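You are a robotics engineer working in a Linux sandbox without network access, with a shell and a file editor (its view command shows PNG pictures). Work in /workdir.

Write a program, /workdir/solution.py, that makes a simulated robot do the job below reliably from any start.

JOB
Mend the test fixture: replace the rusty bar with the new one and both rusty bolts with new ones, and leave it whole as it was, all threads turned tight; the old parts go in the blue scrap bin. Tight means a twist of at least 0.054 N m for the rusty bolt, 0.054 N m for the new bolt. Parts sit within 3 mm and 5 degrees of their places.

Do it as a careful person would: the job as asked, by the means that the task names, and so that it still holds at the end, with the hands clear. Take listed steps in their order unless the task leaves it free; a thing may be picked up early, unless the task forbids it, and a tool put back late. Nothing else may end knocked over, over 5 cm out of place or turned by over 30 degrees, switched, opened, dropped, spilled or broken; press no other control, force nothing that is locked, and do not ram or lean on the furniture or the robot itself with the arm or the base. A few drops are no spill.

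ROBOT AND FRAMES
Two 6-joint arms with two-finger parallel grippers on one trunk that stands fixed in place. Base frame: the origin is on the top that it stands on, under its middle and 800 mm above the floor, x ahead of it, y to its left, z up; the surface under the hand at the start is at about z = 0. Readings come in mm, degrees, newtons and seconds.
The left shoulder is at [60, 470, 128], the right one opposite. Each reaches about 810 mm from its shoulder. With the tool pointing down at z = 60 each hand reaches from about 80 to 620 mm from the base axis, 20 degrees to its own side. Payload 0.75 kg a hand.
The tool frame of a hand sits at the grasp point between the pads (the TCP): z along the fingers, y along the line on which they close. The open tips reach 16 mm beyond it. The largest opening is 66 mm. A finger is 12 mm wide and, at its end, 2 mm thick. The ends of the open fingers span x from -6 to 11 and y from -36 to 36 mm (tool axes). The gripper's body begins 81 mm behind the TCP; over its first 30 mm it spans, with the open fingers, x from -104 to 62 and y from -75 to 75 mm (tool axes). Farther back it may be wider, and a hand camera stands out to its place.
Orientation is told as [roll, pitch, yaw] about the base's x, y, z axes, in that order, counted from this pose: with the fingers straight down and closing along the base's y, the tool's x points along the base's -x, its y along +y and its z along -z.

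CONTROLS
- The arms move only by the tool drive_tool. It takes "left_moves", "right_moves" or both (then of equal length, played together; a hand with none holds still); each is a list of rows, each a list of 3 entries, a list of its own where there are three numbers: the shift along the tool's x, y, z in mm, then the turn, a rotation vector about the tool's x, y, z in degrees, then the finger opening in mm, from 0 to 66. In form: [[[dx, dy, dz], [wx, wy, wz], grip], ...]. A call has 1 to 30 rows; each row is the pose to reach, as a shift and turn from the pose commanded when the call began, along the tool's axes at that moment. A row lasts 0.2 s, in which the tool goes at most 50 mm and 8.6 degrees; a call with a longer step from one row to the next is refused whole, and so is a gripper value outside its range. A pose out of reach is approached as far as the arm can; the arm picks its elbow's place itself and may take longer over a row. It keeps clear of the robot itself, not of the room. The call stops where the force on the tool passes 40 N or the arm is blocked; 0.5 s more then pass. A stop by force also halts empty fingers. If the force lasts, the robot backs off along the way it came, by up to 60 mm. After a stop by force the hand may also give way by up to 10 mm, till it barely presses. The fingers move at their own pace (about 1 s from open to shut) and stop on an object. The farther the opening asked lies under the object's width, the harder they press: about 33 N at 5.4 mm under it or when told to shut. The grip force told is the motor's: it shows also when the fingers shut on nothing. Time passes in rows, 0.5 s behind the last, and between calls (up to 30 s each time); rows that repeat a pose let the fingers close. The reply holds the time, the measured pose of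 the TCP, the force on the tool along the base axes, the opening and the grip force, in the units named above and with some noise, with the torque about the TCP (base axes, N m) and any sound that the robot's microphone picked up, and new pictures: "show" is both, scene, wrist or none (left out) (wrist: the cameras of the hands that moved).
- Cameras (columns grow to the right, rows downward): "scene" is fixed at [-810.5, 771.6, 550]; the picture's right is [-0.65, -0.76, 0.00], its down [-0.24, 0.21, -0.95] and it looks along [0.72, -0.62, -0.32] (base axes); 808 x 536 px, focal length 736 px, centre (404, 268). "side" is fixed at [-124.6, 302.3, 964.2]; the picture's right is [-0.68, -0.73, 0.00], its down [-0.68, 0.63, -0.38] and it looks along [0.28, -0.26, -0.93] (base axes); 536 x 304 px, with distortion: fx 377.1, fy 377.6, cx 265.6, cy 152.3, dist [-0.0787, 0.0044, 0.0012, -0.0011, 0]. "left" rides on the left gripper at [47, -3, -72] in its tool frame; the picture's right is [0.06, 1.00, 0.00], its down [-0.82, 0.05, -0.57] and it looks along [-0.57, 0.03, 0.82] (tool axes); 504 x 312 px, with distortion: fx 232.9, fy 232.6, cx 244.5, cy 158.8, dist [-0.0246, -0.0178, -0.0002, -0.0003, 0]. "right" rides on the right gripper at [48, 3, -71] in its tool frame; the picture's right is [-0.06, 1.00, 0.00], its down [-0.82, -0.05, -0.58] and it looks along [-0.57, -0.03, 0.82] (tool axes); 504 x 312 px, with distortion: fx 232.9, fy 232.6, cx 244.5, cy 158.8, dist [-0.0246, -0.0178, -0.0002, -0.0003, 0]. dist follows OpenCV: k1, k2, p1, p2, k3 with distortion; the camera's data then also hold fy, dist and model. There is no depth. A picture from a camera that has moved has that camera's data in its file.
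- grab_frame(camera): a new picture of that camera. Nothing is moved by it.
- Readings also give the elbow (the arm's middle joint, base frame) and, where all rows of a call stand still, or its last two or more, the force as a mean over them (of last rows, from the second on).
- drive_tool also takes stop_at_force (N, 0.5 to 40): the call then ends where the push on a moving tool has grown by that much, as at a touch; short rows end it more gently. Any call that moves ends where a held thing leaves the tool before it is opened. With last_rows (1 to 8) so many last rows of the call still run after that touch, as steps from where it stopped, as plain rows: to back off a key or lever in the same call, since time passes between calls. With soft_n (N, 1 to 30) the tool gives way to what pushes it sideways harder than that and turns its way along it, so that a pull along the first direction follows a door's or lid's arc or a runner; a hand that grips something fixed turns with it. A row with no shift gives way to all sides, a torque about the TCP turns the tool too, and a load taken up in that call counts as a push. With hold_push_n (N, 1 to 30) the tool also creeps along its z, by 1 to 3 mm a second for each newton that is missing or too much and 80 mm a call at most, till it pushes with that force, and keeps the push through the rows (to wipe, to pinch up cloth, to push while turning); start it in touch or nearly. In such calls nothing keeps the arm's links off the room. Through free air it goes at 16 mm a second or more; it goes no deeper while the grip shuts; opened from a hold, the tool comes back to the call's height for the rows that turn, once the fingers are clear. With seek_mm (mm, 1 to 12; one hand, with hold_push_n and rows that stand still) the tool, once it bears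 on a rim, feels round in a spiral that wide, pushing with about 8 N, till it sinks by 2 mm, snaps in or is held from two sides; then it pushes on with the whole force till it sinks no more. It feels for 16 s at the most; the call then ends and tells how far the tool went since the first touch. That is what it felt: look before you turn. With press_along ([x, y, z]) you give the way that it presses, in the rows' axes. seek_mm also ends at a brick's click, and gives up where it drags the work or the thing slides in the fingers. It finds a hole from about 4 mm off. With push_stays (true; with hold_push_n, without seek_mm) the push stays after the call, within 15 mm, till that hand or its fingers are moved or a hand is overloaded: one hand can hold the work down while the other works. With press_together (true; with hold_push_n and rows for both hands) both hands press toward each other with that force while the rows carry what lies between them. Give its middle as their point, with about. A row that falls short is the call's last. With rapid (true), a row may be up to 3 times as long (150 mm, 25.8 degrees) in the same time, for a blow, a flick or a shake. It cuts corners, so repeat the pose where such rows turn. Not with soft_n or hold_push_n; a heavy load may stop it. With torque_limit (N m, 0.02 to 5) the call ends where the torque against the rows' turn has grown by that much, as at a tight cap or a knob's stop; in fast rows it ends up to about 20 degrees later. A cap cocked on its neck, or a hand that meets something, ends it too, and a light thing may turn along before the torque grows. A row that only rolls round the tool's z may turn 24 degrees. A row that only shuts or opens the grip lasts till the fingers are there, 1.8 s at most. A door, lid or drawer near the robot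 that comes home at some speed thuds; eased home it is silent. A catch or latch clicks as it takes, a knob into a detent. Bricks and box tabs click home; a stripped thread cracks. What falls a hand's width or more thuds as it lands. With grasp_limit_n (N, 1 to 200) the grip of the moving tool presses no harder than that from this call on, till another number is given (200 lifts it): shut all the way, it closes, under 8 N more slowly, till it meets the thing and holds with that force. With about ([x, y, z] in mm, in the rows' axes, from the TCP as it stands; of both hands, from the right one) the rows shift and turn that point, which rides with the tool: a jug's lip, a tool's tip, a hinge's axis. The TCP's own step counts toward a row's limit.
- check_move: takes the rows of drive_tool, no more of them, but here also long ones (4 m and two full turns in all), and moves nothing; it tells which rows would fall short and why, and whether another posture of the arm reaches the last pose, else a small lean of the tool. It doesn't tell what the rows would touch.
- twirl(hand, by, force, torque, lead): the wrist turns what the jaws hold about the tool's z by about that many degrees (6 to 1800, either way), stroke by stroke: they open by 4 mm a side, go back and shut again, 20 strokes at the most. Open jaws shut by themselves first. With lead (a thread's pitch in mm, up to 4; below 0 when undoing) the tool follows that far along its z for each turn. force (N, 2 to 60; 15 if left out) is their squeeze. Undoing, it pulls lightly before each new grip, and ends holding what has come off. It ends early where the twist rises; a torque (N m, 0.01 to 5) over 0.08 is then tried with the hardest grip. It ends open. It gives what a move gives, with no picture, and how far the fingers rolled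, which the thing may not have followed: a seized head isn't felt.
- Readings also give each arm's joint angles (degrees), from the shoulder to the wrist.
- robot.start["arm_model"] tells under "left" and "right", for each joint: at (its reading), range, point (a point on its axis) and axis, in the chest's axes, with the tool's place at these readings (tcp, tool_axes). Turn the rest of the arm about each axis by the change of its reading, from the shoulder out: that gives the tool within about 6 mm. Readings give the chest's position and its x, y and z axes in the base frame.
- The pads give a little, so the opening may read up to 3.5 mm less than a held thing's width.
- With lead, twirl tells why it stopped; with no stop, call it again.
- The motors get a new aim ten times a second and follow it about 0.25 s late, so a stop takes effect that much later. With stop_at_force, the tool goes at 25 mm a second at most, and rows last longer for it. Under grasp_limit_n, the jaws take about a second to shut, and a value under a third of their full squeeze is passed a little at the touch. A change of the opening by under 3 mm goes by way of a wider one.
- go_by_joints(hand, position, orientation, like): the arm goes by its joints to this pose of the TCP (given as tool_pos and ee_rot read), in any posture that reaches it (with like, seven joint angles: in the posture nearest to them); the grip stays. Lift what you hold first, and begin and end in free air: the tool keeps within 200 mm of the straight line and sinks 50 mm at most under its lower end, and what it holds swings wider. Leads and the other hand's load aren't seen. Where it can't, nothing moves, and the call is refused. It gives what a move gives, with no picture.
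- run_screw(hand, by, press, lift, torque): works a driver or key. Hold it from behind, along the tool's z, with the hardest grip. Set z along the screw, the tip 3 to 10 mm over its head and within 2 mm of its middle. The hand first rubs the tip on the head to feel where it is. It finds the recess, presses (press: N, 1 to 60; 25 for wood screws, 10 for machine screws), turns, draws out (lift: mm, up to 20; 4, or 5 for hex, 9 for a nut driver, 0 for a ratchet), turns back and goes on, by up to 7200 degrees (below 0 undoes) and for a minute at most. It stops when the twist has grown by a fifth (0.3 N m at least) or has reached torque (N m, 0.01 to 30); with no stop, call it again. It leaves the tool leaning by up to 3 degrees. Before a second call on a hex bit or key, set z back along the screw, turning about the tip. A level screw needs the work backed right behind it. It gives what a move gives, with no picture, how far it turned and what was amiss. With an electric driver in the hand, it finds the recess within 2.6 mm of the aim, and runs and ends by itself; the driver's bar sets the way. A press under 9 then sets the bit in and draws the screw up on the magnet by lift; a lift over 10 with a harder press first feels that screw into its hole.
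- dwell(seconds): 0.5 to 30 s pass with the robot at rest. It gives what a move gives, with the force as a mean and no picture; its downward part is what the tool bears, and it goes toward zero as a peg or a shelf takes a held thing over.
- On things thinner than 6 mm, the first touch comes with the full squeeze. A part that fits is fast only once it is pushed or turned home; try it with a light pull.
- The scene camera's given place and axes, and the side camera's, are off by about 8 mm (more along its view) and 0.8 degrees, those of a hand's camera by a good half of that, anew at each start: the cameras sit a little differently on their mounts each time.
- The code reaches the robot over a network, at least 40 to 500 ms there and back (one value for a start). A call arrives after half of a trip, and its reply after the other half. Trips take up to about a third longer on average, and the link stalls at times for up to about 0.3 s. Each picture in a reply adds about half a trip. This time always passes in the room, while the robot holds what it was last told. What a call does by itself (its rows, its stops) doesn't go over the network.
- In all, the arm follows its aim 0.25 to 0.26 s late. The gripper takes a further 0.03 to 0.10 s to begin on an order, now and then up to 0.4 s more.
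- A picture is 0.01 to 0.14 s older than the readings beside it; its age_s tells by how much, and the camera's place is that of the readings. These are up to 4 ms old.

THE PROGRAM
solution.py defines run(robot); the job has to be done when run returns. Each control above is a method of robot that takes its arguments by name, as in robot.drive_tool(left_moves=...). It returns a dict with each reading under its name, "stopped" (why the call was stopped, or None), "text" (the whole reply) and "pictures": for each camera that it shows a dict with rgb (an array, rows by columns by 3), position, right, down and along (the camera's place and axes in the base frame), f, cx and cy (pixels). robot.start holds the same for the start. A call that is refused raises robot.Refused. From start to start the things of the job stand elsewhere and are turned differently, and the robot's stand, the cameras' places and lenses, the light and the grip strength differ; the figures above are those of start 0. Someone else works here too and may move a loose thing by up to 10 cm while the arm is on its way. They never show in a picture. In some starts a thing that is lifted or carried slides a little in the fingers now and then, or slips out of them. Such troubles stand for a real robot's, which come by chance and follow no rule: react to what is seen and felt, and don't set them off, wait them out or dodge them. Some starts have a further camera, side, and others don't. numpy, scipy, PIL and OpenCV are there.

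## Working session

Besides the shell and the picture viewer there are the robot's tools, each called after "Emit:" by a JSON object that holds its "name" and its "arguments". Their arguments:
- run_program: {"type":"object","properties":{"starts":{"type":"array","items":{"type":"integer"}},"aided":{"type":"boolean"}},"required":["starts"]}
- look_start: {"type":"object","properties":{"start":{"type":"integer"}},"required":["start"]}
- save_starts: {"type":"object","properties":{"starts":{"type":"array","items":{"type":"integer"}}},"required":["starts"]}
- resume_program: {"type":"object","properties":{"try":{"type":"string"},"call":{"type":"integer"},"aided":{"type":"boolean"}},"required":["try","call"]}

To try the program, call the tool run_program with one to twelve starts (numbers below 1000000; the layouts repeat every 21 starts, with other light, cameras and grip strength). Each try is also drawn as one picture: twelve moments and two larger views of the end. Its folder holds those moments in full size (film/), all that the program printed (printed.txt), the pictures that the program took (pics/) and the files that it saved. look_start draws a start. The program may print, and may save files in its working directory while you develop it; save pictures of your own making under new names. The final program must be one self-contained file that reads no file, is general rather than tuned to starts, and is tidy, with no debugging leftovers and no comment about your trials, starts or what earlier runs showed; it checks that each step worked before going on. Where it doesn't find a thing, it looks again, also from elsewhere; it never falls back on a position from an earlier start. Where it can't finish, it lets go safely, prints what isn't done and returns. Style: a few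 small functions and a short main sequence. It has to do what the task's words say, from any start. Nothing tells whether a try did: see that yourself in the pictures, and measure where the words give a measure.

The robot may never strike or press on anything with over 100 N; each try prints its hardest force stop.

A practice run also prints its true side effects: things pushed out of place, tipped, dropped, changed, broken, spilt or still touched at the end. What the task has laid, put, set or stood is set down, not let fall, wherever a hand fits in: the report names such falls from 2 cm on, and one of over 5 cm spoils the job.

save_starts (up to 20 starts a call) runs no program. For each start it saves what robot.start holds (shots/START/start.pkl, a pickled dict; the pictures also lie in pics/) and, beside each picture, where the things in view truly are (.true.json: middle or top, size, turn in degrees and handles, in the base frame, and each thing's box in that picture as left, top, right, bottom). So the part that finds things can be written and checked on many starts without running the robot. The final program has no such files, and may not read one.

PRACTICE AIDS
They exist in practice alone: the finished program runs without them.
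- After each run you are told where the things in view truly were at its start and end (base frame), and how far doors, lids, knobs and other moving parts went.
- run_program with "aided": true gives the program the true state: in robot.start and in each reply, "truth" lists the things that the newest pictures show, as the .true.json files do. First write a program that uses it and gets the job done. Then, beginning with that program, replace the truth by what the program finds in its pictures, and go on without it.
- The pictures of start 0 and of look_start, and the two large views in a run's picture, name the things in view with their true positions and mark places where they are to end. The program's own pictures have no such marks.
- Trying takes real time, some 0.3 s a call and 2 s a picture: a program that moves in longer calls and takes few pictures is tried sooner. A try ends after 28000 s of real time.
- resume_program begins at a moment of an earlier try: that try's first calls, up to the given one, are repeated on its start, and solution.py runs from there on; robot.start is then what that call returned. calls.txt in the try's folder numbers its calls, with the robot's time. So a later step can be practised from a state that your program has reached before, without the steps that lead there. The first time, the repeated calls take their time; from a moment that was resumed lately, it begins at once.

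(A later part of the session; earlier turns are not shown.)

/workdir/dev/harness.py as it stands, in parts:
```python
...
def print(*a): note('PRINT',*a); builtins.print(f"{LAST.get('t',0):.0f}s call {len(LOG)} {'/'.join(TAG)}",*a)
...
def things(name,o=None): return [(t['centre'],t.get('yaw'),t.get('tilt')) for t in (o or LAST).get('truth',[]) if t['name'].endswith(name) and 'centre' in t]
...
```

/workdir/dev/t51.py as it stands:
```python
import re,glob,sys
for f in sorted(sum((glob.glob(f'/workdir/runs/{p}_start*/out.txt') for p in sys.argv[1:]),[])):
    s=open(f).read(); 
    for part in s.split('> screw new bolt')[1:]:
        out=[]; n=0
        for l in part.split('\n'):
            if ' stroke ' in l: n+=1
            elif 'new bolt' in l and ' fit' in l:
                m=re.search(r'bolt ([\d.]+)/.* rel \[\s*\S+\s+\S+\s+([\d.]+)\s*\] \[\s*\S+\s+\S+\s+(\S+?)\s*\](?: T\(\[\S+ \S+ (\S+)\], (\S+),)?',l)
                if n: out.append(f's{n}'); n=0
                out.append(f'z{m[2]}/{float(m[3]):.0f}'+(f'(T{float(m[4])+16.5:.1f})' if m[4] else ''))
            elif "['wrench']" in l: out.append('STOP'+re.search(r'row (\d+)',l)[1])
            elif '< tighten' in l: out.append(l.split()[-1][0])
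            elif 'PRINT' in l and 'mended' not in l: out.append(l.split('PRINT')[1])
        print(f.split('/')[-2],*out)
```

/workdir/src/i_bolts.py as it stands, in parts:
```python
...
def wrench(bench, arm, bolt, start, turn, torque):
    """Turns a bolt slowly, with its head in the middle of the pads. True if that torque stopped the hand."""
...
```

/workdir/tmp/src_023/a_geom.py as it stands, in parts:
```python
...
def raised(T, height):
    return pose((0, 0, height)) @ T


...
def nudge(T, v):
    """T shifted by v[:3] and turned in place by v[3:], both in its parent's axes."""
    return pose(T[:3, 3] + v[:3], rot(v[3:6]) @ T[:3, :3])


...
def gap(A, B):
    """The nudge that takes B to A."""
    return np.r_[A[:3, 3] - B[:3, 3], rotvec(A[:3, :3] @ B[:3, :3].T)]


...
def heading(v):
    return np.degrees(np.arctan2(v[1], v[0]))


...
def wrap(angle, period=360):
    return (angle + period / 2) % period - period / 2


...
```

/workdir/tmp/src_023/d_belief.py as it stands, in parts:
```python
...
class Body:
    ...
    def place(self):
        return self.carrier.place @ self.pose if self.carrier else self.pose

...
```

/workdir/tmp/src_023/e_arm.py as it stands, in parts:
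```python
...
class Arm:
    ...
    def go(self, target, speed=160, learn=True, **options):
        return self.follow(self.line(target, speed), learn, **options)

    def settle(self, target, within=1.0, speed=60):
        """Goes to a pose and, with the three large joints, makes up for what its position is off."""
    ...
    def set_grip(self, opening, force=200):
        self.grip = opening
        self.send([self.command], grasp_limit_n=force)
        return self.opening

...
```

Emit:
{"name": "run_program", "arguments": {"starts": [52,57,59,60,61,62,45,56,58,70,68,76], "aided": true}}

```text
start 52: the program ran to its end; ended at 722 s after 326 calls; force stops 0; side effects: none; picture: runs/025_start52/film.png
truly, at the start (base frame, mm): new bar middle [77.0, 182.0, 21.0], turned -124.0 degrees; new bolt middle [124.0, 257.0, 20.0], turned -83.0 degrees; new bolt middle [203.0, 5.0, 20.0], turned -165.0 degrees; rusty bar middle [120.0, -70.0, 63.0], turned -90.0 degrees; rusty bolt middle [120.0, -42.0, 63.0], turned -90.0 degrees; rusty bolt middle [120.0, -98.0, 63.0], turned -90.0 degrees; blue scrap bin top [180.0, -286.0, 3.0], turned -66.0 degrees; fixture leaflet middle [340.0, 108.0, 133.0], turned -91.0 degrees; test block middle [563.0, 41.0, 43.0], turned -90.0 degrees; vise release button middle [515.0, -73.0, 48.0], slid to -0.0 (shut 0.0, open 6.0); spares board middle [116.0, 121.0, 12.0], turned -101.0 degrees; vise jaw middle [564.0, -4.0, 33.0], slid to 61.6 (shut 0.0, open 97.0); blue scrap bin middle [180.0, -286.0, 38.0], turned -66.0 degrees; parts bin middle [432.0, -211.0, 38.0], turned -92.0 degrees; test fixture middle [120.0, -70.0, 27.0], turned -90.0 degrees; vise handle middle [564.0, -186.0, 47.0], turned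 to 0.0 degrees (shut 0.0, open 360.0)
truly, at the end (base frame, mm): new bar middle [77.0, 182.0, 21.0], turned -124.0 degrees; new bolt middle [124.0, 257.0, 20.0], turned -83.0 degrees; new bolt middle [203.0, 5.0, 20.0], turned -165.0 degrees; rusty bar middle [120.0, -70.0, 65.0], turned -92.0 degrees; rusty bolt middle [154.0, -322.0, 23.0], turned -155.0 degrees; rusty bolt middle [133.0, -274.0, 23.0], turned 26.0 degrees; blue scrap bin top [180.0, -286.0, 3.0], turned -66.0 degrees; blue scrap bin middle [180.0, -286.0, 38.0], turned -66.0 degrees; spares board middle [116.0, 121.0, 12.0], turned -101.0 degrees; fixture leaflet middle [340.0, 108.0, 133.0], turned -91.0 degrees; test fixture middle [120.0, -70.0, 27.0], turned -90.0 degrees; test block middle [245.0, 590.0, 34.0], turned -102.0 degrees; parts bin middle [432.0, -211.0, 38.0], turned -92.0 degrees; test block middle [395.0, 610.0, 34.0], turned -82.0 degrees
truly, parts that move: vise release button slides from 0 (shut) to 6 (open) mm: -0 at the start, -0 to -0 on the way, -0 at the end; vise jaw slides from 0 (shut) to 97 (open) mm: 61.6 at the start, 61.6 to 61.6 on the way, 61.6 at the end; vise handle turns from 0 (shut) to 360 (open) degrees: 0 at the start, 0 to 0 on the way, 0 at the end; bench scale tare button slides from 0 (shut) to 2 (open) mm: -0 at the start, -0 to -0 on the way, -0 at the end
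374s call 164  Trouble: stopped in row 7 (right hand): the held thing left the tool; the commanded pose is now the measured one.
440s call 193  Trouble: the rusty bar is not where it was seen.
502s call 221  Trouble: the rusty bar is not where it was seen.
542s call 245  Trouble: there is no room to take hold of the rusty bar.
591s call 269  Trouble: there is no room to take hold of the rusty bar.
640s call 293  Trouble: there is no room to take hold of the rusty bar.
712s call 321  Trouble: the rusty bar is not where it was seen.
722s call 326  Not done: scrapping the rusty bar, fitting the new bar, putting in new bolt 1, putting in new bolt 2, tightening new bolt 1, tightening new bolt 2.

start 57: the program ran to its end; ended at 716 s after 367 calls; force stops 0; side effects: none; picture: runs/025_start57/film.png
truly, at the start (base frame, mm): new bar middle [137.0, 258.0, 13.0], turned 175.0 degrees; new bolt middle [71.0, 132.0, 28.0], turned -145.0 degrees; new bolt middle [218.0, 72.0, 20.0], turned -23.0 degrees; rusty bar middle [120.0, -70.0, 63.0], turned -90.0 degrees; rusty bolt middle [120.0, -42.0, 63.0], turned -90.0 degrees; rusty bolt middle [120.0, -98.0, 63.0], turned -90.0 degrees; blue scrap bin top [125.0, -296.0, 3.0], turned -119.0 degrees; fixture leaflet middle [353.0, 82.0, 133.0], turned -87.0 degrees; parts bin middle [432.0, -211.0, 38.0], turned -92.0 degrees; vise handle middle [564.0, -186.0, 47.0], turned to 0.0 degrees (shut 0.0, open 360.0); vise release button middle [515.0, -73.0, 48.0], slid to -0.0 (shut 0.0, open 6.0); blue scrap bin middle [125.0, -296.0, 38.0], turned -119.0 degrees; spares board middle [92.0, 140.0, 12.0], turned -102.0 degrees; long bolt middle [555.0, 24.0, 89.0], turned -90.0 degrees; test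 fixture middle [120.0, -70.0, 27.0], turned -90.0 degrees; vise jaw middle [564.0, -4.0, 33.0], slid to 61.6 (shut 0.0, open 97.0)
truly, at the end (base frame, mm): new bar middle [120.0, -70.0, 63.0], turned 90.0 degrees; new bolt middle [71.0, 132.0, 28.0], turned -145.0 degrees; new bolt middle [120.0, -98.0, 70.0], turned -2.0 degrees; rusty bar middle [132.0, -300.0, 16.0], turned -28.0 degrees; rusty bolt middle [81.0, -302.0, 23.0], turned 152.0 degrees; rusty bolt middle [104.0, -256.0, 23.0], turned -29.0 degrees; blue scrap bin top [125.0, -296.0, 3.0], turned -119.0 degrees; blue scrap bin middle [125.0, -296.0, 38.0], turned -119.0 degrees; spares board middle [92.0, 140.0, 12.0], turned -102.0 degrees; fixture leaflet middle [353.0, 82.0, 133.0], turned -87.0 degrees; test fixture middle [120.0, -70.0, 27.0], turned -90.0 degrees; test block middle [245.0, 590.0, 34.0], turned -102.0 degrees; parts bin middle [432.0, -211.0, 38.0], turned -92.0 degrees; short bolt middle [390.0, 592.0, 70.0], turned -82.0 degrees; test block middle [395.0, 610.0, 34.0], turned -82.0 degrees
truly, parts that move: vise handle turns from 0 (shut) to 360 (open) degrees: 0 at the start, 0 to 0 on the way, 0 at the end; vise release button slides from 0 (shut) to 6 (open) mm: -0 at the start, -0 to -0 on the way, -0 at the end; vise jaw slides from 0 (shut) to 97 (open) mm: 61.6 at the start, 61.6 to 61.6 on the way, 61.6 at the end; bench scale tare button slides from 0 (shut) to 2 (open) mm: -0 at the start, -0 to -0 on the way, -0 at the end
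473s call 239  Trouble: there is no room for a look.
477s call 242  Trouble: there is no room for a look.
519s call 267  Trouble: there is no room for a look.
565s call 291  Trouble: there is no room for a look.
610s call 315  Trouble: there is no room for a look.
656s call 339  Trouble: there is no room for a look.
703s call 363  Trouble: there is no room for a look.
716s call 367  Not done: putting in new bolt 2, tightening new bolt 1, tightening new bolt 2.

start 59: the program ran to its end; ended at 735 s after 368 calls; force stops 0; side effects: none; picture: runs/025_start59/film.png
truly, at the start (base frame, mm): new bar middle [220.0, 142.0, 13.0], turned 52.0 degrees; new bolt middle [86.0, 234.0, 20.0], turned 40.0 degrees; new bolt middle [148.0, 47.0, 20.0], turned 45.0 degrees; rusty bar middle [120.0, -70.0, 63.0], turned -90.0 degrees; rusty bolt middle [120.0, -42.0, 63.0], turned -90.0 degrees; rusty bolt middle [120.0, -98.0, 63.0], turned -90.0 degrees; blue scrap bin top [98.0, -241.0, 3.0], turned -103.0 degrees; fixture leaflet middle [380.0, 81.0, 133.0], turned -88.0 degrees; parts bin middle [432.0, -211.0, 38.0], turned -92.0 degrees; test block middle [563.0, 41.0, 43.0], turned -90.0 degrees; test fixture middle [120.0, -70.0, 27.0], turned -90.0 degrees; blue scrap bin middle [98.0, -241.0, 38.0], turned -103.0 degrees; vise handle middle [564.0, -186.0, 47.0], turned to 0.0 degrees (shut 0.0, open 360.0); vise jaw middle [564.0, -4.0, 33.0], slid to 61.6 (shut 0.0, open 97.0); spares board middle [100.0, 130.0, 12.0], turned -90.0 degrees
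truly, at the end (base frame, mm): new bar middle [120.0, -70.0, 63.0], turned -90.0 degrees; new bolt middle [120.0, -98.0, 63.0], turned 43.0 degrees; new bolt middle [120.0, -42.0, 63.0], turned 18.0 degrees; rusty bar middle [105.0, -243.0, 16.0], turned -13.0 degrees; rusty bolt middle [55.0, -258.0, 23.0], turned 168.0 degrees; rusty bolt middle [66.0, -208.0, 23.0], turned -12.0 degrees; blue scrap bin top [98.0, -241.0, 3.0], turned -103.0 degrees; blue scrap bin middle [98.0, -241.0, 38.0], turned -103.0 degrees; spares board middle [100.0, 130.0, 12.0], turned -90.0 degrees; test fixture middle [120.0, -70.0, 27.0], turned -90.0 degrees; fixture leaflet middle [380.0, 81.0, 133.0], turned -88.0 degrees; parts bin middle [432.0, -211.0, 38.0], turned -92.0 degrees; test block middle [395.0, 610.0, 34.0], turned -82.0 degrees
truly, parts that move: vise handle turns from 0 (shut) to 360 (open) degrees: 0 at the start, 0 to 0 on the way, 0 at the end; vise jaw slides from 0 (shut) to 97 (open) mm: 61.6 at the start, 61.6 to 61.6 on the way, 61.6 at the end; vise release button slides from 0 (shut) to 6 (open) mm: -0 at the start, -0 to -0 on the way, -0 at the end
735s call 368  The fixture is mended.

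start 60: the program ran to its end; ended at 894 s after 400 calls; force stops 3, the hardest at 41 N; side effects: none; picture: runs/025_start60/film.png
truly, at the start (base frame, mm): new bar middle [82.0, 197.0, 21.0], turned -98.0 degrees; new bolt middle [182.0, 177.0, 20.0], turned 95.0 degrees; new bolt middle [89.0, 328.0, 20.0], turned -152.0 degrees; rusty bar middle [120.0, 30.0, 63.0], turned -90.0 degrees; rusty bolt middle [120.0, 58.0, 63.0], turned -90.0 degrees; rusty bolt middle [120.0, 2.0, 63.0], turned -90.0 degrees; blue scrap bin top [114.0, -191.0, 3.0], turned -125.0 degrees; parts bin middle [365.0, -590.0, 38.0], turned -90.0 degrees; medium bolt middle [383.0, -558.0, 7.0], turned -112.0 degrees; short bolt middle [371.0, -580.0, 14.0], turned -139.0 degrees; short bolt middle [375.0, -578.0, 8.0], turned -123.0 degrees; medium bolt middle [383.0, -584.0, 7.0], turned -124.0 degrees; medium bolt middle [352.0, -576.0, 8.0], turned -8.0 degrees; fixture leaflet middle [345.0, 246.0, 133.0], turned -96.0 degrees; pin rack middle [222.0, -635.0, 11.0], turned -90.0 degrees; short bolt middle [390.0, 692.0, 70.0], turned -82.0 degrees
truly, at the end (base frame, mm): new bar middle [44.0, 173.0, 21.0], turned -99.0 degrees; new bolt middle [182.0, 177.0, 20.0], turned 95.0 degrees; new bolt middle [89.0, 328.0, 20.0], turned -152.0 degrees; rusty bar middle [124.0, -198.0, 16.0], turned -35.0 degrees; rusty bolt middle [70.0, -193.0, 23.0], turned 145.0 degrees; rusty bolt middle [100.0, -147.0, 23.0], turned -35.0 degrees; blue scrap bin top [115.0, -192.0, 3.0], turned -125.0 degrees; fixture leaflet middle [345.0, 246.0, 133.0], turned -96.0 degrees; blue scrap bin middle [114.0, -192.0, 38.0], turned -125.0 degrees; spares board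 middle [47.0, 193.0, 12.0], turned -99.0 degrees; test fixture middle [119.0, 29.0, 27.0], turned -89.0 degrees; pin rack middle [222.0, -635.0, 11.0], turned -90.0 degrees; medium bolt middle [383.0, -558.0, 7.0], turned -112.0 degrees; parts bin middle [365.0, -590.0, 38.0], turned -90.0 degrees; short bolt middle [371.0, -580.0, 14.0], turned -139.0 degrees; parts bin middle [432.0, -111.0, 38.0], turned -92.0 degrees
truly, parts that move: sash bolt slides from 0 (shut) to 22 (open) mm: -0 at the start, -0 to -0 on the way, -0 at the end; vise release button slides from 0 (shut) to 6 (open) mm: -0 at the start, -0 to -0 on the way, -0 at the end; vise handle turns from 0 (shut) to 360 (open) degrees: 0 at the start, 0 to 0 on the way, 0 at the end; vise jaw slides from 0 (shut) to 97 (open) mm: 61.6 at the start, 61.6 to 61.6 on the way, 61.6 at the end
479s call 205  Trouble: stopped in row 3 (left hand): the force on the tool passed its limit at 40 N (the readings are from after the stop); the commanded pose is now the measured one.
519s call 223  Trouble: the fingers have not closed on the new bar.
577s call 251  Trouble: the new bar is not where it was seen.
648s call 283  Trouble: stopped in row 6 (left hand): the force on the tool passed its limit at 41 N (the readings are from after the stop); the commanded pose is now the measured one.
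734s call 323  Trouble: the fingers have not closed on the new bar.
806s call 357  Trouble: stopped in row 5 (left hand): the force on the tool passed its limit at 40 N (the readings are from after the stop); the commanded pose is now the measured one.
882s call 395  Trouble: the fingers have not closed on the new bar.
894s call 400  Not done: fitting the new bar, putting in new bolt 1, putting in new bolt 2, tightening new bolt 1, tightening new bolt 2.

start 61: the program ran to its end; ended at 831 s after 394 calls; force stops 0; side effects: none; picture: runs/025_start61/film.png
truly, at the start (base frame, mm): new bar middle [130.0, 259.0, 13.0], turned 103.0 degrees; new bolt middle [105.0, 40.0, 20.0], turned 93.0 degrees; new bolt middle [168.0, 66.0, 20.0], turned -172.0 degrees; rusty bar middle [120.0, -70.0, 63.0], turned -90.0 degrees; rusty bolt middle [120.0, -42.0, 63.0], turned -90.0 degrees; rusty bolt middle [120.0, -98.0, 63.0], turned -90.0 degrees; fixture leaflet middle [346.0, 171.0, 133.0], turned -95.0 degrees; parts bin middle [432.0, -211.0, 38.0], turned -92.0 degrees; vise release button middle [515.0, -73.0, 48.0], slid to -0.0 (shut 0.0, open 6.0); vise jaw middle [564.0, -4.0, 33.0], slid to 61.6 (shut 0.0, open 97.0); spares board middle [100.0, 130.0, 12.0], turned -90.0 degrees; test fixture middle [120.0, -70.0, 27.0], turned -90.0 degrees; blue scrap bin middle [36.0, -261.0, 38.0], turned -108.0 degrees; vise handle middle [564.0, -186.0, 47.0], turned to 0.0 degrees (shut 0.0, open 360.0)
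truly, at the end (base frame, mm): new bar middle [120.0, -71.0, 63.0], turned 89.0 degrees; new bolt middle [121.0, -43.0, 63.0], turned 101.0 degrees; new bolt middle [120.0, -99.0, 63.0], turned 124.0 degrees; rusty bar middle [46.0, -266.0, 16.0], turned -18.0 degrees; rusty bolt middle [-6.0, -276.0, 23.0], turned 162.0 degrees; rusty bolt middle [10.0, -227.0, 23.0], turned -18.0 degrees; blue scrap bin top [37.0, -261.0, 3.0], turned -108.0 degrees; blue scrap bin middle [36.0, -261.0, 38.0], turned -108.0 degrees; fixture leaflet middle [346.0, 171.0, 133.0], turned -95.0 degrees; spares board middle [100.0, 130.0, 12.0], turned -90.0 degrees; test fixture middle [120.0, -71.0, 27.0], turned -91.0 degrees; test block middle [245.0, 590.0, 34.0], turned -102.0 degrees; parts bin middle [432.0, -211.0, 38.0], turned -92.0 degrees; test block middle [395.0, 610.0, 34.0], turned -82.0 degrees
truly, parts that move: vise release button slides from 0 (shut) to 6 (open) mm: -0 at the start, -0 to -0 on the way, -0 at the end; vise jaw slides from 0 (shut) to 97 (open) mm: 61.6 at the start, 61.6 to 61.6 on the way, 61.6 at the end; vise handle turns from 0 (shut) to 360 (open) degrees: 0 at the start, 0 to 0 on the way, 0 at the end; bench scale tare button slides from 0 (shut) to 2 (open) mm: -0 at the start, -0 to -0 on the way, -0 at the end
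831s call 394  The fixture is mended.

start 62: the program ran to its end; ended at 758 s after 391 calls; force stops 0; side effects: none; picture: runs/025_start62/film.png
truly, at the start (base frame, mm): new bar middle [28.0, 243.0, 19.0], turned 22.0 degrees; new bolt middle [205.0, 254.0, 20.0], turned 70.0 degrees; new bolt middle [203.0, 170.0, 20.0], turned 32.0 degrees; rusty bar middle [120.0, 30.0, 63.0], turned -90.0 degrees; rusty bolt middle [120.0, 58.0, 63.0], turned -90.0 degrees; rusty bolt middle [120.0, 2.0, 63.0], turned -90.0 degrees; blue scrap bin top [102.0, -204.0, 3.0], turned -85.0 degrees; parts bin middle [365.0, -590.0, 38.0], turned -90.0 degrees; medium bolt middle [383.0, -558.0, 7.0], turned -112.0 degrees; short bolt middle [371.0, -580.0, 14.0], turned -139.0 degrees; short bolt middle [375.0, -578.0, 8.0], turned -123.0 degrees; medium bolt middle [383.0, -584.0, 7.0], turned -124.0 degrees; medium bolt middle [352.0, -576.0, 8.0], turned -8.0 degrees; fixture leaflet middle [358.0, 251.0, 133.0], turned -94.0 degrees; pin rack middle [222.0, -635.0, 11.0], turned -90.0 degrees; short bolt middle [390.0, 692.0, 70.0], turned -82.0 degrees
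truly, at the end (base frame, mm): new bar middle [120.0, 30.0, 63.0], turned 89.0 degrees; new bolt middle [120.0, 58.0, 63.0], turned 41.0 degrees; new bolt middle [120.0, 2.0, 63.0], turned -31.0 degrees; rusty bar middle [113.0, -209.0, 16.0], turned -176.0 degrees; rusty bolt middle [67.0, -236.0, 23.0], turned -176.0 degrees; rusty bolt middle [64.0, -184.0, 23.0], turned -176.0 degrees; blue scrap bin top [103.0, -206.0, 3.0], turned -86.0 degrees; blue scrap bin middle [103.0, -206.0, 38.0], turned -86.0 degrees; spares board middle [100.0, 230.0, 12.0], turned -90.0 degrees; fixture leaflet middle [358.0, 251.0, 133.0], turned -94.0 degrees; test fixture middle [120.0, 30.0, 27.0], turned -90.0 degrees; pin rack middle [222.0, -635.0, 11.0], turned -90.0 degrees; medium bolt middle [383.0, -558.0, 7.0], turned -112.0 degrees; medium bolt middle [352.0, -576.0, 8.0], turned -8.0 degrees; parts bin middle [365.0, -590.0, 38.0], turned -90.0 degrees; short bolt middle [371.0, -580.0, 14.0], turned -139.0 degrees
truly, parts that move: vise release button slides from 0 (shut) to 6 (open) mm: -0 at the start, -0 to -0 on the way, -0 at the end; vise handle turns from 0 (shut) to 360 (open) degrees: 0 at the start, 0 to 0 on the way, 0 at the end; vise jaw slides from 0 (shut) to 97 (open) mm: 61.6 at the start, 61.6 to 61.6 on the way, 61.6 at the end
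758s call 391  The fixture is mended.

start 45: the program ran to its end; ended at 744 s after 379 calls; force stops 0; side effects: none; picture: runs/025_start45/film.png
truly, at the start (base frame, mm): new bar middle [23.0, 158.0, 18.0], turned 123.0 degrees; new bolt middle [158.0, 40.0, 20.0], turned 27.0 degrees; new bolt middle [96.0, 141.0, 28.0], turned 178.0 degrees; rusty bar middle [120.0, -70.0, 63.0], turned -90.0 degrees; rusty bolt middle [120.0, -42.0, 63.0], turned -90.0 degrees; rusty bolt middle [120.0, -98.0, 63.0], turned -90.0 degrees; blue scrap bin top [49.0, -290.0, 3.0], turned -95.0 degrees; fixture leaflet middle [333.0, 180.0, 133.0], turned -84.0 degrees; parts bin middle [432.0, -211.0, 38.0], turned -92.0 degrees; test fixture middle [120.0, -70.0, 27.0], turned -90.0 degrees; long bolt middle [555.0, 24.0, 89.0], turned -90.0 degrees; vise release button middle [515.0, -73.0, 48.0], slid to -0.0 (shut 0.0, open 6.0); spares board middle [100.0, 130.0, 12.0], turned -90.0 degrees; vise handle middle [564.0, -186.0, 47.0], turned to 0.0 degrees (shut 0.0, open 360.0); test block middle [563.0, 41.0, 43.0], turned -90.0 degrees; vise jaw middle [564.0, -4.0, 33.0], slid to 61.6 (shut 0.0, open 97.0)
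truly, at the end (base frame, mm): new bar middle [120.0, -70.0, 63.0], turned 89.0 degrees; new bolt middle [120.0, -42.0, 63.0], turned -76.0 degrees; new bolt middle [120.0, -98.0, 63.0], turned 158.0 degrees; rusty bar middle [54.0, -291.0, 16.0], turned -5.0 degrees; rusty bolt middle [6.0, -313.0, 23.0], turned 174.0 degrees; rusty bolt middle [9.0, -261.0, 23.0], turned 175.0 degrees; blue scrap bin top [49.0, -290.0, 3.0], turned -95.0 degrees; blue scrap bin middle [49.0, -290.0, 38.0], turned -95.0 degrees; fixture leaflet middle [333.0, 180.0, 133.0], turned -84.0 degrees; spares board middle [100.0, 130.0, 12.0], turned -90.0 degrees; test fixture middle [120.0, -70.0, 27.0], turned -90.0 degrees; test block middle [245.0, 590.0, 34.0], turned -102.0 degrees; parts bin middle [432.0, -211.0, 38.0], turned -92.0 degrees
truly, parts that move: vise release button slides from 0 (shut) to 6 (open) mm: -0 at the start, -0 to -0 on the way, -0 at the end; vise handle turns from 0 (shut) to 360 (open) degrees: 0 at the start, 0 to 0 on the way, 0 at the end; vise jaw slides from 0 (shut) to 97 (open) mm: 61.6 at the start, 61.6 to 61.6 on the way, 61.6 at the end
744s call 379  The fixture is mended.

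start 56: the program ran to its end; ended at 828 s after 396 calls; force stops 0; side effects: none; picture: runs/025_start56/film.png
truly, at the start (base frame, mm): new bar middle [199.0, 214.0, 13.0], turned -111.0 degrees; new bolt middle [52.0, 106.0, 28.0], turned -94.0 degrees; new bolt middle [132.0, 233.0, 20.0], turned -118.0 degrees; rusty bar middle [120.0, -70.0, 63.0], turned -90.0 degrees; rusty bolt middle [120.0, -42.0, 63.0], turned -90.0 degrees; rusty bolt middle [120.0, -98.0, 63.0], turned -90.0 degrees; blue scrap bin top [104.0, -259.0, 3.0], turned -82.0 degrees; fixture leaflet middle [364.0, 135.0, 133.0], turned -92.0 degrees; parts bin middle [432.0, -211.0, 38.0], turned -92.0 degrees; vise release button middle [515.0, -73.0, 48.0], slid to -0.0 (shut 0.0, open 6.0); test block middle [563.0, 41.0, 43.0], turned -90.0 degrees; vise handle middle [564.0, -186.0, 47.0], turned to 0.0 degrees (shut 0.0, open 360.0); test fixture middle [120.0, -70.0, 27.0], turned -90.0 degrees; vise jaw middle [564.0, -4.0, 33.0], slid to 61.6 (shut 0.0, open 97.0); blue scrap bin middle [104.0, -259.0, 38.0], turned -82.0 degrees; spares board middle [26.0, 153.0, 12.0], turned -69.0 degrees
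truly, at the end (base frame, mm): new bar middle [120.0, -71.0, 63.0], turned 90.0 degrees; new bolt middle [120.0, -42.0, 63.0], turned 163.0 degrees; new bolt middle [120.0, -98.0, 63.0], turned -141.0 degrees; rusty bar middle [113.0, -256.0, 16.0], turned -173.0 degrees; rusty bolt middle [68.0, -288.0, 23.0], turned -173.0 degrees; rusty bolt middle [63.0, -236.0, 23.0], turned 129.0 degrees; blue scrap bin top [103.0, -256.0, 3.0], turned -83.0 degrees; blue scrap bin middle [103.0, -256.0, 38.0], turned -83.0 degrees; spares board middle [26.0, 153.0, 12.0], turned -69.0 degrees; fixture leaflet middle [364.0, 135.0, 133.0], turned -92.0 degrees; test fixture middle [120.0, -70.0, 27.0], turned -90.0 degrees; test block middle [245.0, 590.0, 34.0], turned -102.0 degrees; parts bin middle [432.0, -211.0, 38.0], turned -92.0 degrees; short bolt middle [390.0, 592.0, 70.0], turned -82.0 degrees; test block middle [395.0, 610.0, 34.0], turned -82.0 degrees
truly, parts that move: vise release button slides from 0 (shut) to 6 (open) mm: -0 at the start, -0 to -0 on the way, -0 at the end; vise handle turns from 0 (shut) to 360 (open) degrees: 0 at the start, 0 to 0 on the way, 0 at the end; vise jaw slides from 0 (shut) to 97 (open) mm: 61.6 at the start, 61.6 to 61.6 on the way, 61.6 at the end; bench scale tare button slides from 0 (shut) to 2 (open) mm: -0 at the start, -0 to -0 on the way, -0 at the end
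828s call 396  The fixture is mended.

start 58: the program ran to its end; ended at 785 s after 391 calls; force stops 0; side effects: none; picture: runs/025_start58/film.png
truly, at the start (base frame, mm): new bar middle [100.0, 283.0, 13.0], turned -118.0 degrees; new bolt middle [225.0, 30.0, 20.0], turned 165.0 degrees; new bolt middle [229.0, 155.0, 20.0], turned 92.0 degrees; rusty bar middle [120.0, -70.0, 63.0], turned -90.0 degrees; rusty bolt middle [120.0, -42.0, 63.0], turned -90.0 degrees; rusty bolt middle [120.0, -98.0, 63.0], turned -90.0 degrees; blue scrap bin top [94.0, -278.0, 3.0], turned -117.0 degrees; fixture leaflet middle [385.0, 139.0, 133.0], turned -93.0 degrees; parts bin middle [432.0, -211.0, 38.0], turned -92.0 degrees; vise release button middle [515.0, -73.0, 48.0], slid to -0.0 (shut 0.0, open 6.0); long bolt middle [555.0, 24.0, 89.0], turned -90.0 degrees; vise handle middle [564.0, -186.0, 47.0], turned to 0.0 degrees (shut 0.0, open 360.0); test fixture middle [120.0, -70.0, 27.0], turned -90.0 degrees; spares board middle [105.0, 118.0, 12.0], turned -97.0 degrees; test block middle [563.0, 41.0, 43.0], turned -90.0 degrees; blue scrap bin middle [93.0, -278.0, 38.0], turned -117.0 degrees
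truly, at the end (base frame, mm): new bar middle [120.0, -71.0, 63.0], turned -90.0 degrees; new bolt middle [120.0, -42.0, 63.0], turned 154.0 degrees; new bolt middle [120.0, -98.0, 63.0], turned 43.0 degrees; rusty bar middle [100.0, -282.0, 16.0], turned -27.0 degrees; rusty bolt middle [45.0, -283.0, 23.0], turned 152.0 degrees; rusty bolt middle [70.0, -236.0, 23.0], turned -27.0 degrees; blue scrap bin top [94.0, -278.0, 3.0], turned -117.0 degrees; blue scrap bin middle [93.0, -278.0, 38.0], turned -117.0 degrees; spares board middle [105.0, 118.0, 12.0], turned -97.0 degrees; fixture leaflet middle [385.0, 139.0, 133.0], turned -93.0 degrees; test fixture middle [120.0, -70.0, 27.0], turned -90.0 degrees; test block middle [245.0, 590.0, 34.0], turned -102.0 degrees; parts bin middle [432.0, -211.0, 38.0], turned -92.0 degrees; test block middle [395.0, 610.0, 34.0], turned -82.0 degrees
truly, parts that move: vise release button slides from 0 (shut) to 6 (open) mm: -0 at the start, -0 to -0 on the way, -0 at the end; vise handle turns from 0 (shut) to 360 (open) degrees: 0 at the start, 0 to 0 on the way, 0 at the end; vise jaw slides from 0 (shut) to 97 (open) mm: 61.6 at the start, 61.6 to 61.6 on the way, 61.6 at the end; bench scale tare button slides from 0 (shut) to 2 (open) mm: -0 at the start, -0 to -0 on the way, -0 at the end
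785s call 391  The fixture is mended.

start 70: the program ran to its end; ended at 844 s after 410 calls; force stops 0; side effects: none; picture: runs/025_start70/film.png
truly, at the start (base frame, mm): new bar middle [168.0, 305.0, 17.0], turned 89.0 degrees; new bolt middle [22.0, 237.0, 20.0], turned -108.0 degrees; new bolt middle [32.0, 294.0, 20.0], turned 10.0 degrees; rusty bar middle [120.0, 30.0, 63.0], turned -90.0 degrees; rusty bolt middle [120.0, 58.0, 63.0], turned -90.0 degrees; rusty bolt middle [120.0, 2.0, 63.0], turned -90.0 degrees; blue scrap bin top [177.0, -176.0, 3.0], turned -102.0 degrees; parts bin middle [365.0, -590.0, 38.0], turned -90.0 degrees; medium bolt middle [383.0, -558.0, 7.0], turned -112.0 degrees; short bolt middle [371.0, -580.0, 14.0], turned -139.0 degrees; short bolt middle [375.0, -578.0, 8.0], turned -123.0 degrees; medium bolt middle [383.0, -584.0, 7.0], turned -124.0 degrees; medium bolt middle [352.0, -576.0, 8.0], turned -8.0 degrees; short bolt middle [390.0, 692.0, 70.0], turned -82.0 degrees; fixture leaflet middle [315.0, 269.0, 133.0], turned -90.0 degrees; pin rack middle [222.0, -635.0, 11.0], turned -90.0 degrees
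truly, at the end (base frame, mm): new bar middle [120.0, 30.0, 63.0], turned 89.0 degrees; new bolt middle [120.0, 2.0, 63.0], turned -129.0 degrees; new bolt middle [120.0, 58.0, 63.0], turned -76.0 degrees; rusty bar middle [187.0, -181.0, 16.0], turned 168.0 degrees; rusty bolt middle [136.0, -194.0, 23.0], turned 168.0 degrees; rusty bolt middle [145.0, -145.0, 23.0], turned 168.0 degrees; blue scrap bin top [177.0, -176.0, 3.0], turned -102.0 degrees; fixture leaflet middle [329.0, 267.0, 133.0], turned -91.0 degrees; spares board middle [100.0, 230.0, 12.0], turned -90.0 degrees; blue scrap bin middle [176.0, -176.0, 38.0], turned -102.0 degrees; test fixture middle [120.0, 30.0, 27.0], turned -90.0 degrees; pin rack middle [222.0, -635.0, 11.0], turned -90.0 degrees; medium bolt middle [383.0, -558.0, 7.0], turned -112.0 degrees; parts bin middle [365.0, -590.0, 38.0], turned -90.0 degrees; short bolt middle [371.0, -580.0, 14.0], turned -139.0 degrees; parts bin middle [432.0, -111.0, 38.0], turned -92.0 degrees
truly, parts that move: sash bolt slides from 0 (shut) to 22 (open) mm: -0 at the start, -0 to -0 on the way, -0 at the end; vise release button slides from 0 (shut) to 6 (open) mm: -0 at the start, -0 to -0 on the way, -0 at the end; vise handle turns from 0 (shut) to 360 (open) degrees: 0 at the start, 0 to 0 on the way, 0 at the end; vise jaw slides from 0 (shut) to 97 (open) mm: 61.6 at the start, 61.6 to 61.6 on the way, 61.6 at the end
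844s call 410  The fixture is mended.

start 68: the program ran to its end; ended at 768 s after 377 calls; force stops 0; side effects: none; picture: runs/025_start68/film.png
truly, at the start (base frame, mm): new bar middle [223.0, 52.0, 13.0], turned -83.0 degrees; new bolt middle [231.0, 140.0, 20.0], turned 88.0 degrees; new bolt middle [219.0, 186.0, 20.0], turned -162.0 degrees; rusty bar middle [120.0, -20.0, 63.0], turned -90.0 degrees; rusty bolt middle [120.0, 8.0, 63.0], turned -90.0 degrees; rusty bolt middle [120.0, -48.0, 63.0], turned -90.0 degrees; blue scrap bin top [137.0, -220.0, 3.0], turned -64.0 degrees; fixture leaflet middle [371.0, 136.0, 133.0], turned -86.0 degrees; parts bin middle [432.0, -161.0, 38.0], turned -92.0 degrees; long bolt middle [555.0, 74.0, 89.0], turned -90.0 degrees; vise release button middle [515.0, -23.0, 48.0], slid to -0.0 (shut 0.0, open 6.0); vise handle middle [564.0, -136.0, 47.0], turned to 0.0 degrees (shut 0.0, open 360.0); test block middle [563.0, 91.0, 43.0], turned -90.0 degrees; blue scrap bin middle [136.0, -220.0, 38.0], turned -64.0 degrees; test fixture middle [120.0, -20.0, 27.0], turned -90.0 degrees; vise jaw middle [564.0, 46.0, 33.0], slid to 61.6 (shut 0.0, open 97.0)
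truly, at the end (base frame, mm): new bar middle [120.0, -20.0, 63.0], turned -90.0 degrees; new bolt middle [120.0, 8.0, 63.0], turned -2.0 degrees; new bolt middle [120.0, -48.0, 70.0], turned 179.0 degrees; rusty bar middle [143.0, -213.0, 16.0], turned -154.0 degrees; rusty bolt middle [113.0, -257.0, 23.0], turned -153.0 degrees; rusty bolt middle [88.0, -211.0, 23.0], turned 26.0 degrees; blue scrap bin top [137.0, -220.0, 3.0], turned -64.0 degrees; blue scrap bin middle [136.0, -220.0, 38.0], turned -64.0 degrees; spares board middle [113.0, 229.0, 12.0], turned -86.0 degrees; fixture leaflet middle [371.0, 136.0, 133.0], turned -86.0 degrees; test fixture middle [120.0, -20.0, 27.0], turned -90.0 degrees; parts bin middle [432.0, -161.0, 38.0], turned -92.0 degrees; test block middle [245.0, 640.0, 34.0], turned -102.0 degrees; short bolt middle [390.0, 642.0, 70.0], turned -82.0 degrees; pin rack middle [222.0, -685.0, 11.0], turned -90.0 degrees; parts bin middle [364.0, -640.0, 38.0], turned -90.0 degrees
truly, parts that move: vise release button slides from 0 (shut) to 6 (open) mm: -0 at the start, -0 to -0 on the way, -0 at the end; vise handle turns from 0 (shut) to 360 (open) degrees: 0 at the start, 0 to 0 on the way, 0 at the end; vise jaw slides from 0 (shut) to 97 (open) mm: 61.6 at the start, 61.6 to 61.6 on the way, 61.6 at the end
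398s call 181  Trouble: the new bar is not where it was seen.
768s call 377  The fixture is mended.

start 76: the program ran to its end; ended at 930 s after 482 calls; force stops 0; side effects: none; picture: runs/025_start76/film.png
truly, at the start (base frame, mm): new bar middle [65.0, 230.0, 21.0], turned -107.0 degrees; new bolt middle [227.0, 104.0, 20.0], turned 27.0 degrees; new bolt middle [136.0, 310.0, 7.0], turned 34.0 degrees; rusty bar middle [120.0, 30.0, 63.0], turned -90.0 degrees; rusty bolt middle [120.0, 58.0, 63.0], turned -90.0 degrees; rusty bolt middle [120.0, 2.0, 63.0], turned -90.0 degrees; blue scrap bin top [121.0, -134.0, 3.0], turned -96.0 degrees; parts bin middle [365.0, -590.0, 38.0], turned -90.0 degrees; short bolt middle [371.0, -580.0, 14.0], turned -139.0 degrees; fixture leaflet middle [377.0, 244.0, 133.0], turned -89.0 degrees; short bolt middle [375.0, -578.0, 8.0], turned -123.0 degrees; medium bolt middle [352.0, -576.0, 8.0], turned -8.0 degrees; medium bolt middle [383.0, -584.0, 7.0], turned -124.0 degrees; pin rack middle [222.0, -635.0, 11.0], turned -90.0 degrees; short bolt middle [390.0, 692.0, 70.0], turned -82.0 degrees; spares board middle [96.0, 221.0, 12.0], turned -107.0 degrees
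truly, at the end (base frame, mm): new bar middle [120.0, 30.0, 63.0], turned -91.0 degrees; new bolt middle [120.0, 2.0, 63.0], turned -18.0 degrees; new bolt middle [120.0, 58.0, 63.0], turned -78.0 degrees; rusty bar middle [132.0, -137.0, 16.0], turned 174.0 degrees; rusty bolt middle [81.0, -157.0, 23.0], turned 174.0 degrees; rusty bolt middle [86.0, -106.0, 23.0], turned 175.0 degrees; blue scrap bin top [121.0, -134.0, 3.0], turned -96.0 degrees; spares board middle [96.0, 221.0, 12.0], turned -107.0 degrees; fixture leaflet middle [377.0, 244.0, 133.0], turned -89.0 degrees; blue scrap bin middle [121.0, -134.0, 38.0], turned -96.0 degrees; test fixture middle [120.0, 30.0, 27.0], turned -90.0 degrees; pin rack middle [222.0, -635.0, 11.0], turned -90.0 degrees; parts bin middle [365.0, -590.0, 38.0], turned -90.0 degrees; parts bin middle [432.0, -111.0, 38.0], turned -92.0 degrees; test block middle [245.0, 690.0, 34.0], turned -102.0 degrees
truly, parts that move: vise release button slides from 0 (shut) to 6 (open) mm: -0 at the start, -0 to -0 on the way, -0 at the end; vise handle turns from 0 (shut) to 360 (open) degrees: 0 at the start, 0 to 0 on the way, 0 at the end; vise jaw slides from 0 (shut) to 97 (open) mm: 61.6 at the start, 61.6 to 61.6 on the way, 61.6 at the end
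388s call 193  Trouble: stopped in row 7 (left hand): the held thing left the tool; the commanded pose is now the measured one.
930s call 482  The fixture is mended.
```

```bash
cd /workdir/dev && python t51.py 025 | cut -c1-200; grep -n "screw new" ../runs/025_start68/out.txt; awk '/> screw new bolt/{n++} n==1' ../runs/025_start68/out.txt | cut -c1-190
```

```text
025_start45 z87./26(T86.5) F s10 z79.8/8(T79.5) STOP3 z79.7/10(T79.5) T
025_start45 z86.6/21(T86.5) F s10 z79.8/16(T79.5) STOP3 z80.4/14(T79.5) T
025_start56 z80.5/20(T86.5) F s10 z79.5/11(T79.5) STOP3 z79.3/8(T79.5) T
025_start56 z87.8/-32(T86.5) F s10 z79.9/17(T79.5) STOP3 z80.1/13(T79.5) T
025_start58 z86.6/-26(T86.5) STOP9 F s10 z79.5/17(T79.5) STOP3 z79.9/16(T79.5) T
025_start58 z83.8/12(T86.5) F s10 z80.2/10(T79.5) STOP3 z80.5/5(T79.5) T
025_start59 z86.3/-24(T86.5) F s10 z78.9/16(T79.5) STOP3 z79.2/13(T79.5) T
025_start59 z87.5/-24(T86.5) F s10 z79.8/-11(T79.5) STOP3 z79.7/-12(T79.5) T
025_start61 z85.6/-20(T86.5) F s3 z84./8(T84.5) F s7 z78.2/-22(T79.5) STOP3 z79./-24(T79.5) T
025_start61 z83.2/29(T86.5) F s10 z81.1/12(T79.5) STOP3 z80.7/12(T79.5) T
025_start62 z85.6/-9(T86.5) F s10 z79./0(T79.5) STOP3 z79.7/1(T79.5) T
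025_start62 z87.5/-9(T86.5) F s10 z80.2/11(T79.5) STOP3 z80.7/8(T79.5) T
025_start68 z81.3/-24(T86.5) STOP3 z82.4/-26(T86.5) T
025_start68 z88.2/-14(T86.5) F s6 z83.3/11(T81.5) F s4 z80.7/28(T79.5) STOP3 z79.8/27(T79.5) T
025_start70 z86.1/-21(T86.5) F s10 z74.1/13(T79.5) STOP12 F s1 z75.3/19(T79.5) STOP3 z78./22(T79.5) T
025_start70 z88.5/-9(T86.5) F s10 z81.3/12(T79.5) STOP3 z81.2/16(T79.5) T
025_start76 z86.8/28(T86.5) F s10 z79.1/14(T79.5) STOP3 z79.6/12(T79.5) T
025_start76 z87.4/-27(T86.5) STOP10 F s10 z80.4/12(T79.5) STOP3 z80./13(T79.5) T
186: 592.2  285 > screw new bolt
204: 613.1  297 > screw new bolt
 592.2  285 > screw new bolt
 592.2  285 > inspect right
 602.5  289     fit77 test fixture 0.78/222/0.5 d [-0.7 -0.8 -0.5] at [122.  -21.9  -0. ] -0 0.0 T([120.0, -20.0, 27.0], -90.0, 0)
 602.5  289 > view_head right new bolt
 604.6  291     fit78 test fixture 0.61/206/2.0 d [0.7 2.7 1.2] at [122. -21.  -0.] -0 0.0 T([120.0, -20.0, 27.0], -90.0, 0)
 604.6  291     fit79 new bolt 0.60/26/2.7 d [ 0.4 -1.6  1.3] at [121.5 -49.6  81.3] -24 0.1 rel [ -0.4 -28.6  81.3] [  0.1   0.  -23.6] T([120.0, -48.0, 70.0], -177.0, 0)
 604.6  291 > tighten right new bolt
 604.6  291 > wrench right new bolt 96.38524175856674 -80 0.13
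 607.3  292     settle 1 [ 0.3 -0.1 -0.1 -0.   0.1 -0.1]
 608.7  293     feel [-0.9 -0.1] 16.6
 610.0  294   ! ['wrench'] ['stopped in row 3 (right hand): the torque grew by the amount asked; the commanded pose is now the measured one']
 610.0  294     go [-3.6  2.8  0.2 -0.   0.1 75. ] F [ 0.  -2.3  0.1] Tz -0.08 op 16.5
 611.6  295 < wrench True
 611.6  295 > view_head right new bolt
 613.1  296     go [-0.8 -0.   7.8  1.2  0.   0.8] F [-0.1  2.1  0.5] Tz -0.01 op 39.7
 613.1  297     fit80 test fixture 0.61/197/1.6 d [-0.8  0.7 -0.4] at [120.5 -21.7  -0. ] 0 0.0 T([120.0, -20.0, 27.0], -90.0, 0)
 613.1  297     fit81 new bolt 0.74/26/2.3 d [-0.3 -0.9  0.4] at [120.4 -50.7  82.4] -26 0.1 rel [ -0.1 -29.   82.4] [  0.    0.  -26.4] T([120.0, -48.0, 70.0], -179.0, 0)
 613.1  297 < tighten True
```

```bash
cd /workdir && cat dev/e11.py; cat dev/mk.py; sed -n 288,297p runs/025_start68/calls.txt | cut -c1-200
```

```text
REPLAY=('018_start37',185)
def fit_bar(bench, bar):
    arms=bench.arms
    for k in range(11):
        if bar.carrier not in bench.arms: pick(bench, bar, seats(bench), [bench.left if k<9 else bench.right])
        arms=[bar.carrier]
        lay_bar(bench, bar)
        foot = foot_of(bench, bar, sorted(bench.arms, key=lambda arm: arm not in arms))
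    raise SystemError
import sys,glob
files=sorted(glob.glob('/workdir/src/*.py'))+([] if sys.argv[1:]==['final'] else ['/workdir/dev/harness.py']+sys.argv[1:])
s='\n\n'.join(open(f).read() for f in files)
if sys.argv[1:]!=['final']: s=s.replace('surprise=norm(z))','surprise=norm(z), camera=camera(z))')
open('/workdir/solution.py','w').write(s)
288 602.5 s drive_tool
289 602.7 s grab_frame
290 604.6 s drive_tool
291 604.9 s grab_frame
292 607.3 s drive_tool
293 608.7 s drive_tool
294 610.0 s drive_tool
295 611.6 s drive_tool
296 613.1 s drive_tool
297 613.4 s grab_frame
```

```bash
cd /workdir && cat > dev/e12.py <<'E'
REPLAY=('025_start68',291)
_oh=over_head; DZ=[0]
def over_head(bench,bolt,yaw,height=0,centred=False): return _oh(bench,bolt,yaw,height+DZ[0],centred)
def touch(bench,arm,bolt,f,y=None):
    T=_oh(bench,bolt,90,0,True)
    if y is not None: T=nudge(T,np.r_[0,y,0,0,0,0])
    arm.go(raised(arm.place,20)); arm.set_grip(0); arm.settle(raised(T,20 if y is None else 4))
    F=arm.force.copy(); stop=arm.go(raised(T,-3 if y is None else -20),speed=10,learn=False,stop_at_force=f)
    builtins.print('touch',f,y,stop[:30],gap(arm.place,T)[:3].round(1),F,arm.force); arm.go(raised(T,25))
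def tighten(bench,arm,bolt):
    for dz in (0,3,0,1.5,6,-1.5,3,0):
        DZ[0]=dz; yaw=[t[1] for t in things('new bolt') if t[0][1]<-30][0]
        start=105+wrap(yaw+153-105,60)
        r=wrench(bench,arm,bolt,start,-30,0.13); o=LOG[-2][3]
        builtins.print(dz,r,(o['stopped'] or '')[:18],o['right_opening'],o['right_contact_force'],o['right_torque'],round(start-heading(-arm.place[:3,0])),yaw,[t for t in things('new bolt') if t[0][1]<-30])
    DZ[0]=0
    for f in (4,4,8): touch(bench,arm,bolt,f)
    for f in (4,4,8): touch(bench,arm,bolt,f,28)
    raise SystemError
E
python dev/mk.py dev/e12.py
```

```text
(no output)
```

Emit:
{"name": "resume_program", "arguments": {"try": "025_start68", "call": 291, "aided": true}}

```text
start 68: the program ran to its end; ended at 779 s after 83 calls; force stops 0; side effects: none; picture: runs/026_start68/film.png
truly, at the start (base frame, mm): new bar middle [223.0, 52.0, 13.0], turned -83.0 degrees; new bolt middle [231.0, 140.0, 20.0], turned 88.0 degrees; new bolt middle [219.0, 186.0, 20.0], turned -162.0 degrees; rusty bar middle [120.0, -20.0, 63.0], turned -90.0 degrees; rusty bolt middle [120.0, 8.0, 63.0], turned -90.0 degrees; rusty bolt middle [120.0, -48.0, 63.0], turned -90.0 degrees; blue scrap bin top [137.0, -220.0, 3.0], turned -64.0 degrees; fixture leaflet middle [371.0, 136.0, 133.0], turned -86.0 degrees; parts bin middle [432.0, -161.0, 38.0], turned -92.0 degrees; long bolt middle [555.0, 74.0, 89.0], turned -90.0 degrees; vise release button middle [515.0, -23.0, 48.0], slid to -0.0 (shut 0.0, open 6.0); vise handle middle [564.0, -136.0, 47.0], turned to 0.0 degrees (shut 0.0, open 360.0); test block middle [563.0, 91.0, 43.0], turned -90.0 degrees; blue scrap bin middle [136.0, -220.0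, 38.0], turned -64.0 degrees; test fixture middle [120.0, -20.0, 27.0], turned -90.0 degrees; vise jaw middle [564.0, 46.0, 33.0], slid to 61.6 (shut 0.0, open 97.0)
truly, at the end (base frame, mm): new bar middle [120.0, -20.0, 63.0], turned -90.0 degrees; new bolt middle [120.0, 8.0, 70.0], turned 16.0 degrees; new bolt middle [120.0, -48.0, 69.0], turned -28.0 degrees; rusty bar middle [143.0, -213.0, 16.0], turned -154.0 degrees; rusty bolt middle [113.0, -257.0, 23.0], turned -153.0 degrees; rusty bolt middle [88.0, -211.0, 23.0], turned 26.0 degrees; blue scrap bin top [137.0, -220.0, 3.0], turned -64.0 degrees; test fixture middle [120.0, -20.0, 27.0], turned -90.0 degrees; blue scrap bin middle [136.0, -220.0, 38.0], turned -64.0 degrees; spares board middle [113.0, 229.0, 12.0], turned -86.0 degrees; fixture leaflet middle [371.0, 136.0, 133.0], turned -86.0 degrees; parts bin middle [432.0, -161.0, 38.0], turned -92.0 degrees; test block middle [245.0, 640.0, 34.0], turned -102.0 degrees; vise release button middle [515.0, -23.0, 48.0], slid to -0.0 (shut 0.0, open 6.0); short bolt middle [390.0, 642.0, 70.0], turned -82.0 degrees
truly, parts that move: vise release button slides from 0 (shut) to 6 (open) mm: -0 at the start, -0 to -0 on the way, -0 at the end; vise handle turns from 0 (shut) to 360 (open) degrees: 0 at the start, 0 to 0 on the way, 0 at the end; vise jaw slides from 0 (shut) to 97 (open) mm: 61.6 at the start, 61.6 to 61.6 on the way, 61.6 at the end
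398s call 181  Trouble: the new bar is not where it was seen.
0 False  16.2 [-0.7, -3.7, 0.2] [0.17, -0.07, 0.03] 30 -177.0 [([120.0, -48.0, 70.0], 155.0, 0)]
3 False  16.1 [-0.8, -1.4, 0.5] [0.12, -0.17, 0.03] 30 155.0 [([120.0, -48.0, 70.0], 127.0, 0)]
0 False  16.1 [0.3, -3.2, -0.7] [0.15, 0.17, 0.0] 30 127.0 [([120.0, -48.0, 70.0], 99.0, 0)]
1.5 False  16.3 [0.2, 2.5, 0.1] [-0.09, -0.02, 0.0] 30 99.0 [([120.0, -48.0, 70.0], 71.0, 0)]
6 False  16.1 [-0.8, -2.2, -0.4] [0.19, -0.06, 0.03] 30 71.0 [([120.0, -48.0, 70.0], 43.0, 0)]
-1.5 True stopped in row 7 ( 16.3 [0.0, -0.7, -0.6] [-0.18, -0.13, -0.06] 19 43.0 [([120.0, -48.0, 70.0], 26.0, 0)]
3 False  16.0 [-0.3, -1.2, -0.2] [0.16, 0.0, 0.03] 30 26.0 [([120.0, -48.0, 70.0], -1.0, 0)]
0 False  16.3 [-0.2, 2.9, 1.0] [-0.16, -0.01, 0.03] 30 -1.0 [([120.0, -48.0, 69.0], -28.0, 0)]
touch 4 None stopped in row 6 (right hand): [ 0.2  0.8 14.4] [ 0.5  2.2 -0.1] [-0.5  0.5  0. ]
touch 4 None stopped in row 5 (right hand): [-0.9  0.2 14.3] [0.3 5.6 1.3] [ 1.   0.4 -0.3]
touch 8 None stopped in row 6 (right hand): [ 0.1  0.9 14.3] [ 0.3  1.9 -0.8] [0.8 5.  0.9]
touch 4 28 stopped in row 10 (right hand) [  0.4   1.  -10.8] [0.7 1.7 0.1] [0.8 1.2 0.6]
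touch 4 28 stopped in row 1 (right hand): [-0.9 -0.1  3.7] [ 0.7  0.3 -2.1] [ 0.2 -3.2 -2. ]
touch 8 28 stopped in row 10 (right hand) [  0.3  -2.4 -10.7] [-0.4  0.6 -1.1] [-1.4 -3.9 -1. ]
CRASH                ~~~~~~~^^^^^^^^^^^^^^^^^^^^
  File "solution.py", line 1401, in persist
    step(bench, *args)
    ~~~~^^^^^^^^^^^^^^
  File "solution.py", line 1461, in g
    try: r=f(*a,**k)
           ~^^^^^^^^
  File "solution.py", line 1370, in screw
    if tighten(bench, arm, bolt):
       ~~~~~~~^^^^^^^^^^^^^^^^^^
  File "solution.py", line 1545, in tighten
    raise SystemError
SystemError
```

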